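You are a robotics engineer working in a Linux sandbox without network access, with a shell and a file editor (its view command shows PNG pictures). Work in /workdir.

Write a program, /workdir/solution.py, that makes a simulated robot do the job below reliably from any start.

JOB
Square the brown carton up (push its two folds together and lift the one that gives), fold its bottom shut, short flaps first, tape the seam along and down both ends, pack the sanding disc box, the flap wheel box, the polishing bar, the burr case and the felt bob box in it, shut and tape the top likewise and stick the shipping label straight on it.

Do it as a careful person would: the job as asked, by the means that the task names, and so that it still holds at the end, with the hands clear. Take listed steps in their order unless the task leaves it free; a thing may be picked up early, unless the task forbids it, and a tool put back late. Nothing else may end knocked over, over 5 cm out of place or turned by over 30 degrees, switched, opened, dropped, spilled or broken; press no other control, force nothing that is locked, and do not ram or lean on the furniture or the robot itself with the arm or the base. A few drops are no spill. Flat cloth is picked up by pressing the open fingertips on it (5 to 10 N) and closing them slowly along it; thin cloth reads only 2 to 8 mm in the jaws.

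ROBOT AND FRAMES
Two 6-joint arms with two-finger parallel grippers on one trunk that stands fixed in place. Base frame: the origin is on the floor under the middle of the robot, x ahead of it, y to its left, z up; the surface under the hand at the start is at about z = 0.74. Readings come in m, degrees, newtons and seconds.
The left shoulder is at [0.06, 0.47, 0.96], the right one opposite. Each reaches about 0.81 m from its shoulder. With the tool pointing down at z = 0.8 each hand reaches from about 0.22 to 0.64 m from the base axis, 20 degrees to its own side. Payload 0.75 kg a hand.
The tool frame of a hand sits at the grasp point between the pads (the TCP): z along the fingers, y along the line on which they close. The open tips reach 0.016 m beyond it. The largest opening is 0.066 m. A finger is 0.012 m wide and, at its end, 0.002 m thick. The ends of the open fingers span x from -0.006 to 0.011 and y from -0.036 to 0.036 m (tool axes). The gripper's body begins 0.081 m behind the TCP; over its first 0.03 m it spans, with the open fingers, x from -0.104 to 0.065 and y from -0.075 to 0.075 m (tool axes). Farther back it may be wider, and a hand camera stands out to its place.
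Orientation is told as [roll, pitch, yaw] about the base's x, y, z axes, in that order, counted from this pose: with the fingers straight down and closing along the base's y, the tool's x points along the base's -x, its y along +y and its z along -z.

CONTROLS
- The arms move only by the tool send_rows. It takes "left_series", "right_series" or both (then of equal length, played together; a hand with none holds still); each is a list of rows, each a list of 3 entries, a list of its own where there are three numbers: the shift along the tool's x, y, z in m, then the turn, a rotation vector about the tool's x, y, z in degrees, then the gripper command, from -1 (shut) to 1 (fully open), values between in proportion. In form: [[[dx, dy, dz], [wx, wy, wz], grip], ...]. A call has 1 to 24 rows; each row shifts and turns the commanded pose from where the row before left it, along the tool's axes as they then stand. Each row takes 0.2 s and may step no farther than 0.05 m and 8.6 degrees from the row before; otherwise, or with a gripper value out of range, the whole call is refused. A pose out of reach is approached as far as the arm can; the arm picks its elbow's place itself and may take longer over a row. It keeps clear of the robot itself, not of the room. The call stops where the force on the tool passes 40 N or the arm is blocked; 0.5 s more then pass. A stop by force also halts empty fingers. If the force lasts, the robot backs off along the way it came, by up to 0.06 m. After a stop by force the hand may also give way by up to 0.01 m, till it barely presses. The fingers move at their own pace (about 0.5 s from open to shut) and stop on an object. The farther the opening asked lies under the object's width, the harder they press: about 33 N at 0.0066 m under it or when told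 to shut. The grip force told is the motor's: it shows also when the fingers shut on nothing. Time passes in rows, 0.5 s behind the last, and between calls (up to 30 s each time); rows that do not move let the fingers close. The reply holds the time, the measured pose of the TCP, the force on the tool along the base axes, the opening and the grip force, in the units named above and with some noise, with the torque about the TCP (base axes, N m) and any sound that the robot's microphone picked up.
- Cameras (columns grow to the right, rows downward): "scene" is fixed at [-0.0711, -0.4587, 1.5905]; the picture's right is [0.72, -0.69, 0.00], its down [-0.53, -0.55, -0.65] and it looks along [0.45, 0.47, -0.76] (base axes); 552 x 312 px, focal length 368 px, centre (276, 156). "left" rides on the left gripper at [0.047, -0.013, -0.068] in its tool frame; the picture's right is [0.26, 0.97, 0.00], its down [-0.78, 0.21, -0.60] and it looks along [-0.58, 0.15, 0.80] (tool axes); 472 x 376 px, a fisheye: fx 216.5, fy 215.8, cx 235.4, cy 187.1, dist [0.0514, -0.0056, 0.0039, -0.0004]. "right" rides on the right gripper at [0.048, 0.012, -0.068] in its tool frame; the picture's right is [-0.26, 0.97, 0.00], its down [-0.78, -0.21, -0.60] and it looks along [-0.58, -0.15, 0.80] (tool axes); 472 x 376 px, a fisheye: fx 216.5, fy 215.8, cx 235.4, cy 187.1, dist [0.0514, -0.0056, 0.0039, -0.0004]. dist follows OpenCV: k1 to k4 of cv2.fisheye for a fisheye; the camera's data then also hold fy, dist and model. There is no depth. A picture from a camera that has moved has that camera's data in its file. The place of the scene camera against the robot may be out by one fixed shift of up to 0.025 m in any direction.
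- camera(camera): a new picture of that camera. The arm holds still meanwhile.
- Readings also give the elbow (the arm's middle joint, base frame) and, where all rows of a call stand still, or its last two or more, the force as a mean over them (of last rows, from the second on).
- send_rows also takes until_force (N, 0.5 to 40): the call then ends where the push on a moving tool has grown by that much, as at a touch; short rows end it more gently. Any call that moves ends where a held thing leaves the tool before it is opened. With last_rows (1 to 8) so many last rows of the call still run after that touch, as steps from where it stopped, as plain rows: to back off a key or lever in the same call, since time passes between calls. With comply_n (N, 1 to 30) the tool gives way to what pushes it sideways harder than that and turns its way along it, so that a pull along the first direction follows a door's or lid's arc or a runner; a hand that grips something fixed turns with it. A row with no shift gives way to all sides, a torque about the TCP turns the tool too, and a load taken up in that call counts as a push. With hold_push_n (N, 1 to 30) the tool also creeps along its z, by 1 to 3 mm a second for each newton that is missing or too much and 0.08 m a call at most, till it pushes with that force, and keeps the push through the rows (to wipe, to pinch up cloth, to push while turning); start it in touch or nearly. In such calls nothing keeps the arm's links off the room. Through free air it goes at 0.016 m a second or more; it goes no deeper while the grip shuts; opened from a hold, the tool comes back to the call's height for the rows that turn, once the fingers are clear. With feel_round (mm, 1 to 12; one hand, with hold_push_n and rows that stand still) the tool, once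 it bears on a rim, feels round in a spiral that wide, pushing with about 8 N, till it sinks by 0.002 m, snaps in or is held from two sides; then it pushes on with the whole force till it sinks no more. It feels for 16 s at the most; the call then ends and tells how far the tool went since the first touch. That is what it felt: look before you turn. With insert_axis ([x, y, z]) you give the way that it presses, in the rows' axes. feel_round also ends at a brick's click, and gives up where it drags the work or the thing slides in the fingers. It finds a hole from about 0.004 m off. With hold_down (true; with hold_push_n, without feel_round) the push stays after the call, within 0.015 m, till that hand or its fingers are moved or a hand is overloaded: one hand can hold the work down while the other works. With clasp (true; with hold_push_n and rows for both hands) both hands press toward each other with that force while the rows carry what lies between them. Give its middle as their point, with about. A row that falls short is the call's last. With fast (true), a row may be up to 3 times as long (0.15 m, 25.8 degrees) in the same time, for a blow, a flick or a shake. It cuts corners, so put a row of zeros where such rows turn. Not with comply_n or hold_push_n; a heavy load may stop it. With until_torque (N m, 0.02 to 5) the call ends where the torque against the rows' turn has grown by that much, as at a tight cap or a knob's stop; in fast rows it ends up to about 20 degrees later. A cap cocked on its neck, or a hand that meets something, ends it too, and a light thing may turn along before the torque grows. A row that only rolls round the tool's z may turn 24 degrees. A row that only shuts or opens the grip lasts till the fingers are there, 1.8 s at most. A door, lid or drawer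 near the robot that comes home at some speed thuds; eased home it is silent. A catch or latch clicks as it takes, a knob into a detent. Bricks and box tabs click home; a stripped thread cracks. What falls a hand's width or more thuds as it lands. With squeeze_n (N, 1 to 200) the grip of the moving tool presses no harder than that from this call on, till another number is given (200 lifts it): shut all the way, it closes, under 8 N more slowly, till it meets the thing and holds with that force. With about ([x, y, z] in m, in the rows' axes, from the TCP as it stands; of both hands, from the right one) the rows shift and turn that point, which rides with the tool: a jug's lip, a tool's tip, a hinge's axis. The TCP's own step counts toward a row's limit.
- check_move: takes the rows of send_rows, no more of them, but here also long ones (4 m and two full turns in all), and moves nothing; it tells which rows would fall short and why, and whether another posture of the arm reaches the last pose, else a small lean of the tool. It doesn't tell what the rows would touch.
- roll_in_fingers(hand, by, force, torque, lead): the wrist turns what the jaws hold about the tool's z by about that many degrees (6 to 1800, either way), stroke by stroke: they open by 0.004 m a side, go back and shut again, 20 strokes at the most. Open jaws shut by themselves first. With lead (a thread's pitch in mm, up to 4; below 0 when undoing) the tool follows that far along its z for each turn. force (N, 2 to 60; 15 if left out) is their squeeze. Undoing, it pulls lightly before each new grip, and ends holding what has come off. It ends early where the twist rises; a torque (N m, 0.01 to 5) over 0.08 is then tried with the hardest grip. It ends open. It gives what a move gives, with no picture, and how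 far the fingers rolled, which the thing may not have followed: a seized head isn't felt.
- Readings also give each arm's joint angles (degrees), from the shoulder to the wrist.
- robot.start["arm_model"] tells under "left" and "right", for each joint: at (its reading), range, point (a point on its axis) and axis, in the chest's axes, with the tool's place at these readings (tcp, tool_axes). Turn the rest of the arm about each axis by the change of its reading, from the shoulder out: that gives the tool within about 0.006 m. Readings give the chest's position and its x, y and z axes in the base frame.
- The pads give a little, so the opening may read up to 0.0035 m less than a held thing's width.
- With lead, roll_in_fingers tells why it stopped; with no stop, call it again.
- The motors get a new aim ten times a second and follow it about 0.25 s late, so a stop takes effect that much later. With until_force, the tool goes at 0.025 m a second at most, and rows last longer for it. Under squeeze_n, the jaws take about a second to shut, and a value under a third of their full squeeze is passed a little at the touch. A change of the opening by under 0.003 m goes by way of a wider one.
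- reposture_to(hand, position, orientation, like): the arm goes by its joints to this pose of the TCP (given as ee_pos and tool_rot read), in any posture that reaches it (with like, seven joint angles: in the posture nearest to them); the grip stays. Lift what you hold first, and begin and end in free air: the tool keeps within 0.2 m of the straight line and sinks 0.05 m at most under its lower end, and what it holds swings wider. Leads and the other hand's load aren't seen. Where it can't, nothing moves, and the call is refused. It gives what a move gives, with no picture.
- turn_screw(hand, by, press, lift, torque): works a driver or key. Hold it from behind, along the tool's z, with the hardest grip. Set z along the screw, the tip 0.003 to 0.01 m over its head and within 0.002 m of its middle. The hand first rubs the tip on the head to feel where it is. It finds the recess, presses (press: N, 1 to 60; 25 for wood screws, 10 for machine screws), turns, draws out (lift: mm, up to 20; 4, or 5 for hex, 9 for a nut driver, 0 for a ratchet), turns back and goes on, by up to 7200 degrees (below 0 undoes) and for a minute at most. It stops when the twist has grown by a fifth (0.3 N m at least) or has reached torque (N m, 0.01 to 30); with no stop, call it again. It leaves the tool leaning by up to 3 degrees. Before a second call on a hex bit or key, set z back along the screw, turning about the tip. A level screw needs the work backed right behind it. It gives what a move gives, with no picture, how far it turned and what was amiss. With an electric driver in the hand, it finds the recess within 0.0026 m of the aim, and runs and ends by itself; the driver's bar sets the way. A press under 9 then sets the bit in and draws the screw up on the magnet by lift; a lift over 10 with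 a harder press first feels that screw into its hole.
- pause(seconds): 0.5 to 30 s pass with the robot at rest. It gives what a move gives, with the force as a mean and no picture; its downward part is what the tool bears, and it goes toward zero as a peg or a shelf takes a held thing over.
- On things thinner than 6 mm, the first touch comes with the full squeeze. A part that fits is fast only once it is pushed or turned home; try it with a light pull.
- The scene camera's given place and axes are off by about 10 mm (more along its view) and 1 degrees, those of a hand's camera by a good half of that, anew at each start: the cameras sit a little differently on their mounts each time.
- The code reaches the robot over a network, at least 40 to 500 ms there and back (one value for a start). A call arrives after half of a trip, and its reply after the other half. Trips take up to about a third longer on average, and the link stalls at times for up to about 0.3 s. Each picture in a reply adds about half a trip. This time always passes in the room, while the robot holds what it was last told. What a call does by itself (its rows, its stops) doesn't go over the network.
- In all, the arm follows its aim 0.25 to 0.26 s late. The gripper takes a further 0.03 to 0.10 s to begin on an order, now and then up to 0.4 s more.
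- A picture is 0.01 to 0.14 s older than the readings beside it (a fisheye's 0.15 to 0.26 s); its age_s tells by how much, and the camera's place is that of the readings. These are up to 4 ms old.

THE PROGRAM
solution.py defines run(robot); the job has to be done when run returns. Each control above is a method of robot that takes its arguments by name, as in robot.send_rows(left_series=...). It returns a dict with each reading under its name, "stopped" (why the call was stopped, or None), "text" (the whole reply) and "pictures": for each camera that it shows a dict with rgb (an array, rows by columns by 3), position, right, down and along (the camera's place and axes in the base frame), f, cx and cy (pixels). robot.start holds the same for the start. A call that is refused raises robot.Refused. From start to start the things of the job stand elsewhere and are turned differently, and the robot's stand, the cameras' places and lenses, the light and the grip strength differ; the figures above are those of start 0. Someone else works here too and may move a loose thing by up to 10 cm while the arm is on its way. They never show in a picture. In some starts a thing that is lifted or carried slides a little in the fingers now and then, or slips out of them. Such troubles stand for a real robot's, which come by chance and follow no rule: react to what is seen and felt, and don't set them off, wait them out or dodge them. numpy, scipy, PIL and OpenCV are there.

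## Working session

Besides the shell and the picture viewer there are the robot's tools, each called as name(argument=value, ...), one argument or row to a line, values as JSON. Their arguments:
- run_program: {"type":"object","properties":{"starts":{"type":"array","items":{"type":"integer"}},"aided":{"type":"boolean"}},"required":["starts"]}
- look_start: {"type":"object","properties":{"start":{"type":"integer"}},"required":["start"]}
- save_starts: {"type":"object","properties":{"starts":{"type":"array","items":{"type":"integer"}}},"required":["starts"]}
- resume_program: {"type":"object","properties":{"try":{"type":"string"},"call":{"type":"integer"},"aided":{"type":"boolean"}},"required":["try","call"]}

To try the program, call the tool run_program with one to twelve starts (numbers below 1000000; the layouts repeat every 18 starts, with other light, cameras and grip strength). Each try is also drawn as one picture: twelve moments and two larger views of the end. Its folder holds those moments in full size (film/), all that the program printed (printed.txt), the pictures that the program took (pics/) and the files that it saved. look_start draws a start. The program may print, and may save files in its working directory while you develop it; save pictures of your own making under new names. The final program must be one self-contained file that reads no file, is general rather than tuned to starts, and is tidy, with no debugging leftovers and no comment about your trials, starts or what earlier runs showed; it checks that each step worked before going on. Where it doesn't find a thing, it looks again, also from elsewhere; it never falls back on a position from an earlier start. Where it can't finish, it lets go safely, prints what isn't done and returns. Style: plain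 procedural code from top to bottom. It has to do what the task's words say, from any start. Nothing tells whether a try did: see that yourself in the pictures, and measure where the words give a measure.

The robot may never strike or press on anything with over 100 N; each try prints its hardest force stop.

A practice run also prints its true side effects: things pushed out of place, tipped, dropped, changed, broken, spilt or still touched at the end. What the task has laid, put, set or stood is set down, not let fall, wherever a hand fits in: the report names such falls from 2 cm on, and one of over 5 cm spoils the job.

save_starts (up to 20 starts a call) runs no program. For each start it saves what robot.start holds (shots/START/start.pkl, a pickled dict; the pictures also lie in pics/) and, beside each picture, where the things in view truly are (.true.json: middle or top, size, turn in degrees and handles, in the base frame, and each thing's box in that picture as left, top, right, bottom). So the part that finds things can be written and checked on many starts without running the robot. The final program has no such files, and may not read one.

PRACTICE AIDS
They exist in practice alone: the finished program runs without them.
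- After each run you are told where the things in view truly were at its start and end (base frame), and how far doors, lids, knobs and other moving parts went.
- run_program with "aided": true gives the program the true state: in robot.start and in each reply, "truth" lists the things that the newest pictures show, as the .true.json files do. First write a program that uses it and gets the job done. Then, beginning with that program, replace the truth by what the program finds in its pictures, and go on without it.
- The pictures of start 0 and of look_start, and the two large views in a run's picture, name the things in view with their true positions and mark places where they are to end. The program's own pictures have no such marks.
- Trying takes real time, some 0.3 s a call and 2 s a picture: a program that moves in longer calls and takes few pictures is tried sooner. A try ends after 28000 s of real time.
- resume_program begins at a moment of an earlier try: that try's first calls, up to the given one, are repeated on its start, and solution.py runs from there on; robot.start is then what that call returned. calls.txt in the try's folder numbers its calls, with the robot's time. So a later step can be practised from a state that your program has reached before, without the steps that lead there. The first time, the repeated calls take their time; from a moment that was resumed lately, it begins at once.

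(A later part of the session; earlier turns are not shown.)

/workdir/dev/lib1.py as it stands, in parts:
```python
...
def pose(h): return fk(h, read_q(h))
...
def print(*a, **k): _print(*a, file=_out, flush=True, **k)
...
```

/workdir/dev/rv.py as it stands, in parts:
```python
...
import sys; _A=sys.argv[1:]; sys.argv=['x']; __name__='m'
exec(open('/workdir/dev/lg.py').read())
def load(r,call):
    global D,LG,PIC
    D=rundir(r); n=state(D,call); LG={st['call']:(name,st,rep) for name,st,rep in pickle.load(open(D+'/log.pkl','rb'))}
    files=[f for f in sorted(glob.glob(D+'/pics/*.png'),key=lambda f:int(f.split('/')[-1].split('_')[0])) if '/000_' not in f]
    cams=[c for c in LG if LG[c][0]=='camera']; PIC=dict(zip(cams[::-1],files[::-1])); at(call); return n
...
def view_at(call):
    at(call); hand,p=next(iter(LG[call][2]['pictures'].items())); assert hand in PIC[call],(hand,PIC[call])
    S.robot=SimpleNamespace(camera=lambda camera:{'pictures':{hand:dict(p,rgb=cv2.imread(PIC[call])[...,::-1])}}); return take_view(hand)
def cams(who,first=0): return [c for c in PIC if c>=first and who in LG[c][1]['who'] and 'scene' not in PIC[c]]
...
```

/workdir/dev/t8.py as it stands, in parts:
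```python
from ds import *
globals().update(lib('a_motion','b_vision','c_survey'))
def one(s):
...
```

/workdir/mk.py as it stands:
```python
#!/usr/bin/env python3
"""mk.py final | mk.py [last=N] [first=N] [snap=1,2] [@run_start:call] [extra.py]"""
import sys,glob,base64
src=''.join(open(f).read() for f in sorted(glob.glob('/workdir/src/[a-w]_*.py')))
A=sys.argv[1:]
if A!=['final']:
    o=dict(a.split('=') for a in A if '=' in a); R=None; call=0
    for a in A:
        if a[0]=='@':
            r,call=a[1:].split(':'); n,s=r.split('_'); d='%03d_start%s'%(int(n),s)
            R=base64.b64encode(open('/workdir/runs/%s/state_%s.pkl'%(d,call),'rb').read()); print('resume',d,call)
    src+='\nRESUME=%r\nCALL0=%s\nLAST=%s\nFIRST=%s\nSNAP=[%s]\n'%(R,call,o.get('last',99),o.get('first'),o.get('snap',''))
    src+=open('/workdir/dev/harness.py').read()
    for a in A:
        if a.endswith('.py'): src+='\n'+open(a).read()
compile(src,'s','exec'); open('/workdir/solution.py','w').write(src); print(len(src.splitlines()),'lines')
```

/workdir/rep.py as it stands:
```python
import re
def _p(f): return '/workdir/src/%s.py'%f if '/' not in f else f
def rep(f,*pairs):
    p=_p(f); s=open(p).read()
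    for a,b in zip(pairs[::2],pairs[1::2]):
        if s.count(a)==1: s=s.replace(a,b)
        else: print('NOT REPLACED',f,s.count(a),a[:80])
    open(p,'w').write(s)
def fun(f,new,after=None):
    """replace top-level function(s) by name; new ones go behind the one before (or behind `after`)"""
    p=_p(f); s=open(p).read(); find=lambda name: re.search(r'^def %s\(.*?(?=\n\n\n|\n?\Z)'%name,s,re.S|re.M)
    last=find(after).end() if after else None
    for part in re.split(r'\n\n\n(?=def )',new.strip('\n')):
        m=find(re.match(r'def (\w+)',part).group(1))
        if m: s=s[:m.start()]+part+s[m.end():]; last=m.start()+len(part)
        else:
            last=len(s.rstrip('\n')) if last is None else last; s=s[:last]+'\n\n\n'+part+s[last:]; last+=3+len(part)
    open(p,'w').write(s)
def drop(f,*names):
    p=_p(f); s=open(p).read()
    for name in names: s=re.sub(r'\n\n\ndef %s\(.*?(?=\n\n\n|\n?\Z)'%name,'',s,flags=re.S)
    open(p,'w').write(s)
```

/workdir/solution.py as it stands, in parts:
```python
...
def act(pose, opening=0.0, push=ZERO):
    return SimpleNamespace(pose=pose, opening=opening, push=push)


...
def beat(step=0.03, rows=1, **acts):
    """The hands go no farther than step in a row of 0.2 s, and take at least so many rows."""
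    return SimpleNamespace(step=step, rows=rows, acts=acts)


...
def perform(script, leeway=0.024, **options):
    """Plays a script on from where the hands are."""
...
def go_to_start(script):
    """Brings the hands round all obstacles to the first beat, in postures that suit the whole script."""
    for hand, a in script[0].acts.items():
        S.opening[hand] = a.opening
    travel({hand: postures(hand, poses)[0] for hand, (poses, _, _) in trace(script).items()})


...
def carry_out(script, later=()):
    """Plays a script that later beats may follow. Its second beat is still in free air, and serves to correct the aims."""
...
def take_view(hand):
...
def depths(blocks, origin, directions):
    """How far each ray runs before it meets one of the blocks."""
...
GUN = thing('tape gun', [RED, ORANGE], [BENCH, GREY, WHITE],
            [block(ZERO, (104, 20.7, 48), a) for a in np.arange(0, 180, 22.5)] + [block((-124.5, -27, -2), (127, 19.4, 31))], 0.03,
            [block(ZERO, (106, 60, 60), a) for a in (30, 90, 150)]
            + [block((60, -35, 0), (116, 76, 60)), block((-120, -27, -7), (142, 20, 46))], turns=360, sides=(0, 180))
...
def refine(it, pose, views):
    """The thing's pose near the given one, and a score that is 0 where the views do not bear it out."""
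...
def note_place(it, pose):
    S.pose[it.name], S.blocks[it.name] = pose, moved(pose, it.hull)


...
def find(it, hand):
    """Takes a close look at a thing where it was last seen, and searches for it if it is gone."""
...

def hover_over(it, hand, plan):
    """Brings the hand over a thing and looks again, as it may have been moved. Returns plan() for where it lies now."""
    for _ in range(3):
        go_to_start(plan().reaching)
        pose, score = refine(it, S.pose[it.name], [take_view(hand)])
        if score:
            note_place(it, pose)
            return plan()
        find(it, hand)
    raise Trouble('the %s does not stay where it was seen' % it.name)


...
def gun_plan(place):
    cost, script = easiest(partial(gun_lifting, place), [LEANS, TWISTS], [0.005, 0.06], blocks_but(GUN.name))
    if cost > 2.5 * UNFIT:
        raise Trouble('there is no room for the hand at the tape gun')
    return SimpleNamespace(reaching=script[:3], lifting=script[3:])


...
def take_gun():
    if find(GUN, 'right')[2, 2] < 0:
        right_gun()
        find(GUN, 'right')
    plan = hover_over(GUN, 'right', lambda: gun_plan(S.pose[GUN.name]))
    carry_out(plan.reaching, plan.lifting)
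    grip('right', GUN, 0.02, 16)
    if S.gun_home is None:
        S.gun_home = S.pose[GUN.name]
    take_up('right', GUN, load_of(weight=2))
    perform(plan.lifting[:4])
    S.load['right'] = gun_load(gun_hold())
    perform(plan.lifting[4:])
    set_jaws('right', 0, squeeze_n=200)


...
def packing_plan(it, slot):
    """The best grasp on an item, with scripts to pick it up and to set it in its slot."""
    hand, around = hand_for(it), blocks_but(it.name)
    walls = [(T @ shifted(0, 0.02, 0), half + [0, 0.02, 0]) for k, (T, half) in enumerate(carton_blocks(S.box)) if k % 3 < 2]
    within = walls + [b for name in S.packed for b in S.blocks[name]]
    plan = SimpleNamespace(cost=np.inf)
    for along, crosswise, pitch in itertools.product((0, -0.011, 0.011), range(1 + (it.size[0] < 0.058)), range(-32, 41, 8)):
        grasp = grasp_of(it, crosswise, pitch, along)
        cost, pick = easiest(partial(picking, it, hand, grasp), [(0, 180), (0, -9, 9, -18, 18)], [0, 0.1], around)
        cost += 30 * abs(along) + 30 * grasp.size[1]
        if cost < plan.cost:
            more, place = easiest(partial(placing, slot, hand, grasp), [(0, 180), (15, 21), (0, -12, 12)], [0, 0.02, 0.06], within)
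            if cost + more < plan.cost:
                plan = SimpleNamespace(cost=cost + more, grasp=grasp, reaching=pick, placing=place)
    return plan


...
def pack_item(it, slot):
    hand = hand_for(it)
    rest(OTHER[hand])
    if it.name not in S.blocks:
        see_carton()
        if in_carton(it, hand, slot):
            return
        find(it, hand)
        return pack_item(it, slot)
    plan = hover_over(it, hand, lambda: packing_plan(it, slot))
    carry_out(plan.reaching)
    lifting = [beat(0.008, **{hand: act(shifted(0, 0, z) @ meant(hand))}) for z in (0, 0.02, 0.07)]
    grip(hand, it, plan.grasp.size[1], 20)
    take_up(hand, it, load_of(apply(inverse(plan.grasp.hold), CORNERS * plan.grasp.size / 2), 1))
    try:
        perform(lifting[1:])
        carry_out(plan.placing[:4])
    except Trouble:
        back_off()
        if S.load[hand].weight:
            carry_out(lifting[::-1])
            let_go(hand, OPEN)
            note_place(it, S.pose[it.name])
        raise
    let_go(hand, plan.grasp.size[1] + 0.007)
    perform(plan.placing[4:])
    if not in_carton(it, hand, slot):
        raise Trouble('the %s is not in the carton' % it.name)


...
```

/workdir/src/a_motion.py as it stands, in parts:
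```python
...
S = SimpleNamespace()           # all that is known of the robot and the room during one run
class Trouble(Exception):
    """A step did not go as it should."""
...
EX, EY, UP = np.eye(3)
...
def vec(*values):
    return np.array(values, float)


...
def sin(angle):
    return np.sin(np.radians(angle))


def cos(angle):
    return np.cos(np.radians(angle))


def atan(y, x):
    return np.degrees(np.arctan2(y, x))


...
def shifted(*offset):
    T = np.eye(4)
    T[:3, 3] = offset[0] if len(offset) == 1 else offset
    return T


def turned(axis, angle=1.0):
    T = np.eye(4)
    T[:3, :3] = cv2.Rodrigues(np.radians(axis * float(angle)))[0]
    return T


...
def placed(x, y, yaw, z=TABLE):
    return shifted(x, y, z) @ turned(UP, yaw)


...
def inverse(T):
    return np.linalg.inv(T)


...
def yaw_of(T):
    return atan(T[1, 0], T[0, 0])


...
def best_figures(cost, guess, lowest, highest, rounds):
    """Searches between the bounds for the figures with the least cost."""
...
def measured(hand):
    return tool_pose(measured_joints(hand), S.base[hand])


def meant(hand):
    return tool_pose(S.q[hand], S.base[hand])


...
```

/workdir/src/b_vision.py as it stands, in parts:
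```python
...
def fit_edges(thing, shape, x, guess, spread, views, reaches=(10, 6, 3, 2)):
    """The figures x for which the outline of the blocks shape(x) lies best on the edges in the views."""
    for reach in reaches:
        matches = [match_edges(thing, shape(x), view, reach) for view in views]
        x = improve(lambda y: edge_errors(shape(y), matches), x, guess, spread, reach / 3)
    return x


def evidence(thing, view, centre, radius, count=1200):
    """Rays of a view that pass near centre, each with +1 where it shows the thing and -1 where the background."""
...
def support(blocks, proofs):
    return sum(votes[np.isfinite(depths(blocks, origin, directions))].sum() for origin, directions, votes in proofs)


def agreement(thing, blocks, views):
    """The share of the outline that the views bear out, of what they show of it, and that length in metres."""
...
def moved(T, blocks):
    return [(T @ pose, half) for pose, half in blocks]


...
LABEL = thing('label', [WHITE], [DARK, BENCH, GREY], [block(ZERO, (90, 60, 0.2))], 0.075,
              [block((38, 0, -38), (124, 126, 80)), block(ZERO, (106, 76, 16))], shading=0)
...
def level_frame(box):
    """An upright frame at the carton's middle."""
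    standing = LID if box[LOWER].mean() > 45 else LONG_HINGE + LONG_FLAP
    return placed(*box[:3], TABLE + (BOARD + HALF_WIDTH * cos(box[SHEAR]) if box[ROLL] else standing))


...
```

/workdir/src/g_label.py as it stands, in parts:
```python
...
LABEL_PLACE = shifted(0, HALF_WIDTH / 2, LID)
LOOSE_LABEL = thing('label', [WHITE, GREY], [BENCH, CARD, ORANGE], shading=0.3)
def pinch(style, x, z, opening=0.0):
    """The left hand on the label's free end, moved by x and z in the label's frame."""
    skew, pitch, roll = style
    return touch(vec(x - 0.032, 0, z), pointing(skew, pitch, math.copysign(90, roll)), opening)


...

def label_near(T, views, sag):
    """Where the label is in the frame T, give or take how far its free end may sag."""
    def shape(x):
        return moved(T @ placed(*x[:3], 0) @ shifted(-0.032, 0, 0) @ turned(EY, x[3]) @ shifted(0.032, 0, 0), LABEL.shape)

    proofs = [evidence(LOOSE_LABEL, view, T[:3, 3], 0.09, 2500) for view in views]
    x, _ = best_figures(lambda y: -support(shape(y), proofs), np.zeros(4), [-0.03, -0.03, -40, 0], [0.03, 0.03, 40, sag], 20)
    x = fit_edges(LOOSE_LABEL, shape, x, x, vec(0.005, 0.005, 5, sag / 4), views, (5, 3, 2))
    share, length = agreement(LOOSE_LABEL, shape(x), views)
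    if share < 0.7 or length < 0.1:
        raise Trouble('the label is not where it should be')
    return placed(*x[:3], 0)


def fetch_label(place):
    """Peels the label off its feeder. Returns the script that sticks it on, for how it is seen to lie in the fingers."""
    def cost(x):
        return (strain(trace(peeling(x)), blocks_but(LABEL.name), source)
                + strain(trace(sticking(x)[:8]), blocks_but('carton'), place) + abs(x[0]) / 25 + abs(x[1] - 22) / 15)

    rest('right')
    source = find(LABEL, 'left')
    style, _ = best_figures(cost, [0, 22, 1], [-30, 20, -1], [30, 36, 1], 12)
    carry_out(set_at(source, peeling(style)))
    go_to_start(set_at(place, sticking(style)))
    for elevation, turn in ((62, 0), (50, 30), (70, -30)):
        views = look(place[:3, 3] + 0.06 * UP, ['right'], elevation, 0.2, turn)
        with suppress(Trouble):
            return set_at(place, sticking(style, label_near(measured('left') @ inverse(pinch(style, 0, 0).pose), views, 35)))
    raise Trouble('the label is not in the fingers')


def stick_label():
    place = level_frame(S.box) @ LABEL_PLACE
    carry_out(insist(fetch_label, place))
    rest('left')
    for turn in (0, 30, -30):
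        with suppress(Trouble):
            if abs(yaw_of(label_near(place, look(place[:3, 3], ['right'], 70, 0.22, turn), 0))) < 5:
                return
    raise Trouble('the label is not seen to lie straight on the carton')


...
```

View /workdir/view/a.png

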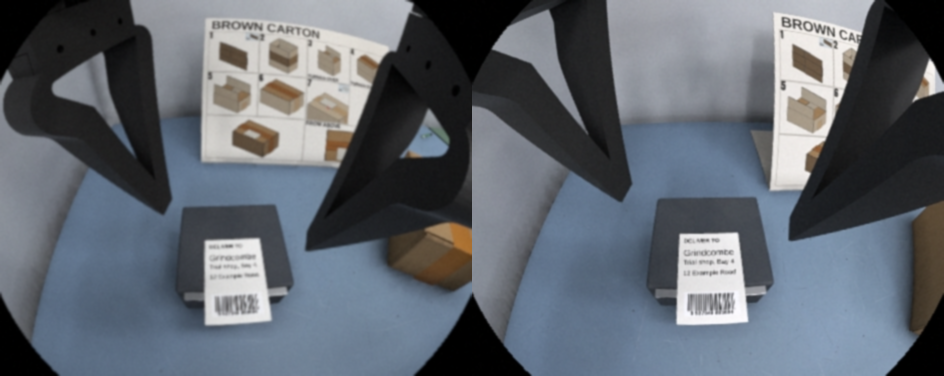

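```bash
cd /workdir && cat > /tmp/e.py <<'E'
import sys; sys.path.insert(0,'/workdir'); sys.path.insert(0,'/workdir/dev')
from rep import *
fun('g_label','''def label_near(T, views):
    """Where the label lies in the frame T."""
    def shape(x):
        return moved(T @ placed(*x[:4]) @ turned(EY, x[4]), LABEL.shape)

    proofs, span = [evidence(LOOSE_LABEL, view, T[:3, 3], 0.09, 2500) for view in views], vec(0.03, 0.03, 40, 0, 0)
    x, _ = best_figures(lambda y: -support(shape(y), proofs), np.zeros(5), -span, span, 20)
    x = fit_edges(LOOSE_LABEL, shape, x, x, vec(0.005, 0.005, 5, 0.003, 2), views, (5, 3, 2))
    share, length = agreement(LOOSE_LABEL, shape(x), views)
    if share < 0.7 or length < 0.1:
        raise Trouble('the label is not where it should be')
    return placed(*x[:3], 0)
''')
fun('g_label','''def pinched_label(style):
    """Where the label should be in the left hand: it leaves the fingers in the plane of their pads."""
    tilt = turned(vec(-sin(style[0]), cos(style[0]), 0), style[1] + 7)
    return measured('left') @ inverse(pinch(style, 0, 0).pose) @ shifted(-0.032, 0, 0) @ tilt @ shifted(0.032, 0, 0)
''',after='label_near')
rep('g_label',"label_near(measured('left') @ inverse(pinch(style, 0, 0).pose), views, 35)","label_near(pinched_label(style), views)",
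"70, 0.22, turn), 0))) < 5","70, 0.22, turn)))) < 5")
E
python /tmp/e.py; cat > dev/lab2.py <<'E'
for r in '55_16 55_11 55_2 55_14 55_3 55_30 55_33'.split():
    load(r,400); c=cams('fetch_label')[0]; load(r,c); v=view_at(c); M=measured('left')
    place = level_frame(S.box) @ LABEL_PLACE; P=inverse(place)@meant('left')
    style=(atan(P[1,2],P[0,2]),np.degrees(np.arcsin(-P[2,2])),1)
    if (pinch(style,0,0).pose[:3,0]@P[:3,0])<0: style=(*style[:2],-1)
    T=label_near(pinched_label(style),[v]); T2=label_near(place,[view_at(cams('stick_label')[0])])
    print(r,np.round(style),(T[:2,3]*1000).round(1),yaw_of(T).round(1),'stuck',yaw_of(T2).round(1))
E
python dev/rv.py dev/lab2.py; grep -B3 "have missed" runs/055_start*/out.txt | cut -c6-170
```

```text
55_16 [28. 31.  1.] [-1.7 -4.1] 1.0 stuck -9.6
55_11 [-0. 22.  1.] [-3.1 -0.3] 0.4 stuck 3.9
55_2 [-0. 22.  1.] [-1.   0.8] -0.0 stuck 3.1
55_14 [ 3. 22.  1.] [-2.  -3.4] 0.5 stuck 0.4
55_3 [ 0. 22. -1.] [-3.9 -0.2] 0.0 stuck 1.1
55_30 [ 0. 22. -1.] [-1.9  1.3] -0.0 stuck 2.1
55_33 [-0. 22. -1.] [-1.8  0.1] 0.3 stuck 0.8
055_start2/out.txt-459 t1389    place sanding disc box [0.7   0.207 0.759] -32 err [1.1 0.2 0. ] 0.5 tilt 0
055_start2/out.txt-461 t1394    pack_item l err[-2  0 -3] F[-7  4  1] w65.9 |  
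055_start2/out.txt-462 t1396    pack_item l err[0 0 1] F[-9  4  2] w65.9 |  
055_start2/out.txt:464 t1400 TROUBLE the fingers have missed the sanding disc box ['run', 'pack', 'insist', 'pack_item', 'grip']

055_start30/out.txt-241 t822    place sanding disc box [0.258 0.37  0.759] 20 err [-6.2 -1.2  0. ] -0.3 tilt 0
055_start30/out.txt-243 t827    pack_item l err[ 2 -1  2] F[2 0 2] w65.5 |  
055_start30/out.txt-244 t829    pack_item l err[ 1 -2  0] F[ 1 -2  3] w65.5 |  
055_start30/out.txt:246 t834 TROUBLE the fingers have missed the sanding disc box ['run', 'pack', 'insist', 'pack_item', 'grip']

055_start33/out.txt-317 t1079    place polishing bar [0.294 0.374 0.753] 18 err [-0.8 -1.8  0. ] -0.1 tilt 0
055_start33/out.txt-319 t1082    pack_item l err[ 0  1 -1] F[2 1 2] w53.7 |  
055_start33/out.txt-320 t1084    pack_item l err[-3  0 -1] F[2 0 2] w53.7 |  
055_start33/out.txt:322 t1089 TROUBLE the fingers have missed the polishing bar ['run', 'pack', 'insist', 'pack_item', 'grip']
```

```bash
cd /workdir && python - <<'E'
import pickle
for s,c,n in ((2,464,'sanding'),(30,246,'sanding'),(33,322,'polishing')):
    for name,st,r in pickle.load(open('runs/055_start%d/log.pkl'%s,'rb')):
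        if c-5<=st['call']<=c+8:
            t=[(t['centre'],t['yaw'],t.get('tilt')) for t in r.get('truth',[]) if n in t['name']]
            if t and (name!='camera' or st['call']<c): print(s,st['call'],r.get('left_grip_width'),*t)
E
```

```text
2 459 None ([0.699, 0.207, 0.759], -122.0, 0)
2 460 0.0659 ([0.699, 0.207, 0.759], -122.0, 0)
2 461 0.0659 ([0.632, 0.227, 0.759], -118.0, 0)
2 462 0.0659 ([0.632, 0.227, 0.759], -118.0, 0)
2 463 0.0 ([0.632, 0.229, 0.759], -117.0, 0)
2 464 0.0655 ([0.628, 0.226, 0.759], -118.0, 0)
2 465 0.0655 ([0.628, 0.226, 0.759], -118.0, 0)
2 466 0.0655 ([0.627, 0.227, 0.759], -119.0, 0)
2 467 0.0655 ([0.627, 0.227, 0.759], -119.0, 0)
2 468 0.0655 ([0.627, 0.227, 0.759], -119.0, 0)
2 469 0.0655 ([0.627, 0.227, 0.759], -119.0, 0)
2 470 0.0655 ([0.627, 0.227, 0.759], -119.0, 0)
2 472 0.0655 ([0.627, 0.227, 0.759], -119.0, 0)
30 241 None ([0.264, 0.371, 0.759], -70.0, 0)
30 242 0.0655 ([0.264, 0.371, 0.759], -70.0, 0)
30 243 0.0655 ([0.254, 0.315, 0.759], -74.0, 0)
30 244 0.0655 ([0.254, 0.315, 0.759], -74.0, 0)
30 245 0.0 ([0.254, 0.316, 0.759], -73.0, 0)
30 246 0.0658 ([0.254, 0.309, 0.759], -78.0, 0)
30 247 0.0658 ([0.253, 0.309, 0.759], -77.0, 0)
30 248 0.0658 ([0.252, 0.309, 0.759], -76.0, 0)
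30 249 0.0658 ([0.252, 0.309, 0.759], -76.0, 0)
30 250 0.0658 ([0.252, 0.309, 0.759], -76.0, 0)
30 251 0.0658 ([0.252, 0.309, 0.759], -76.0, 0)
30 252 0.0658 ([0.252, 0.309, 0.759], -76.0, 0)
30 254 0.0658 ([0.252, 0.309, 0.759], -76.0, 0)
33 317 None ([0.295, 0.376, 0.753], 18.0, 0)
33 318 0.0657 ([0.295, 0.376, 0.753], 18.0, 0)
33 319 0.0537 ([0.378, 0.367, 0.753], 18.0, 0)
33 320 0.0537 ([0.378, 0.367, 0.753], 18.0, 0)
33 321 0.0 ([0.378, 0.367, 0.753], 18.0, 0)
33 322 0.0611 ([0.378, 0.367, 0.753], 18.0, 0)
33 323 0.0611 ([0.378, 0.367, 0.753], 18.0, 0)
33 324 0.0611 ([0.378, 0.367, 0.753], 18.0, 0)
33 325 0.0611 ([0.378, 0.367, 0.753], 18.0, 0)
33 326 0.0611 ([0.378, 0.367, 0.753], 18.0, 0)
33 327 0.0611 ([0.378, 0.367, 0.753], 18.0, 0)
33 328 0.066 ([0.378, 0.367, 0.753], 18.0, 0)
33 330 0.066 ([0.378, 0.367, 0.753], 18.0, 0)
```

```bash
cd /workdir && cat > /tmp/e.py <<'E'
import sys; sys.path.insert(0,'/workdir'); sys.path.insert(0,'/workdir/dev')
from rep import *
fun('c_survey','''def is_in_place(it, view):
    """Whether the view shows the thing, and little of the background, where it was last seen."""
    origin, directions, votes = evidence(it, view, S.pose[it.name][:3, 3], 0.2, 6000)
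    votes = votes[np.isfinite(depths(moved(S.pose[it.name], it.shape), origin, directions))]
    return votes.sum() > 0.4 * len(votes)
''',after='find')
fun('c_survey','''def reach_for(it, hand, planner):
    """Brings the open fingers round a thing and returns the plan for it. It looks on the way, as the thing may be moved."""
    for _ in range(3):
        go_to_start(planner().reaching)
        pose, score = refine(it, S.pose[it.name], [take_view(hand)])
        if score:
            note_place(it, pose)
            plan = planner()
            carry_out(plan.reaching[:2], plan.reaching[2:] + plan.lifting)
            if is_in_place(it, take_view(hand)):
                perform(plan.reaching[2:])
                return plan
            perform(plan.reaching[:1])
        find(it, hand)
    raise Trouble('the %s does not stay where it was seen' % it.name)
''',after='is_in_place')
drop('c_survey',['hover_over'])
rep('e_tape',"""hover_over(GUN, 'right', lambda: gun_plan(S.pose[GUN.name]))
    carry_out(plan.reaching, plan.lifting)
""","""reach_for(GUN, 'right', lambda: gun_plan(S.pose[GUN.name]))
""")
rep('f_pack',"""    plan = hover_over(it, hand, lambda: packing_plan(it, slot))
    carry_out(plan.reaching)
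    lifting = [beat(0.008, **{hand: act(shifted(0, 0, z) @ meant(hand))}) for z in (0, 0.02, 0.07)]
""","""    plan = reach_for(it, hand, lambda: packing_plan(it, slot))
""","perform(lifting[1:])","perform(plan.lifting[1:])","carry_out(lifting[::-1])","carry_out(plan.lifting[::-1])",
"""reaching=pick, placing=place)
    return plan""","""reaching=pick, placing=place)
    plan.lifting = [beat(0.008, **{hand: act(shifted(0, 0, z) @ plan.reaching[-1].acts[hand].pose)}) for z in (0, 0.02, 0.07)]
    return plan""")
E
python /tmp/e.py; grep -n hover_over src/* dev/harness.py
./mk.py last=13; python -m pyflakes solution.py 2>/dev/null | head; python -c "import ast;ast.parse(open('/workdir/solution.py').read())"
```

```text
src/c_survey.py:209:def hover_over(it, hand, plan):
2116 lines
```

```bash
cd /workdir && cat rep.py dev/rep.py 2>/dev/null | grep -A6 "def drop"; cat mk.py
```

```text
def drop(f,*names):
    p=_p(f); s=open(p).read()
    for name in names: s=re.sub(r'\n\n\ndef %s\(.*?(?=\n\n\n|\n?\Z)'%name,'',s,flags=re.S)
    open(p,'w').write(s)
#!/usr/bin/env python3
"""mk.py final | mk.py [last=N] [first=N] [snap=1,2] [@run_start:call] [extra.py]"""
import sys,glob,base64
src=''.join(open(f).read() for f in sorted(glob.glob('/workdir/src/[a-w]_*.py')))
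A=sys.argv[1:]
if A!=['final']:
    o=dict(a.split('=') for a in A if '=' in a); R=None; call=0
    for a in A:
        if a[0]=='@':
            r,call=a[1:].split(':'); n,s=r.split('_'); d='%03d_start%s'%(int(n),s)
            R=base64.b64encode(open('/workdir/runs/%s/state_%s.pkl'%(d,call),'rb').read()); print('resume',d,call)
    src+='\nRESUME=%r\nCALL0=%s\nLAST=%s\nFIRST=%s\nSNAP=[%s]\n'%(R,call,o.get('last',99),o.get('first'),o.get('snap',''))
    src+=open('/workdir/dev/harness.py').read()
    for a in A:
        if a.endswith('.py'): src+='\n'+open(a).read()
compile(src,'s','exec'); open('/workdir/solution.py','w').write(src); print(len(src.splitlines()),'lines')
```

```bash
cd /workdir && python - <<'E'
import sys; sys.path[:0]=['/workdir','/workdir/dev']
from rep import *
drop('c_survey','hover_over')
E
grep -c hover_over src/c_survey.py; ./mk.py; cp -r src src_056
```

```text
0
2104 lines
```

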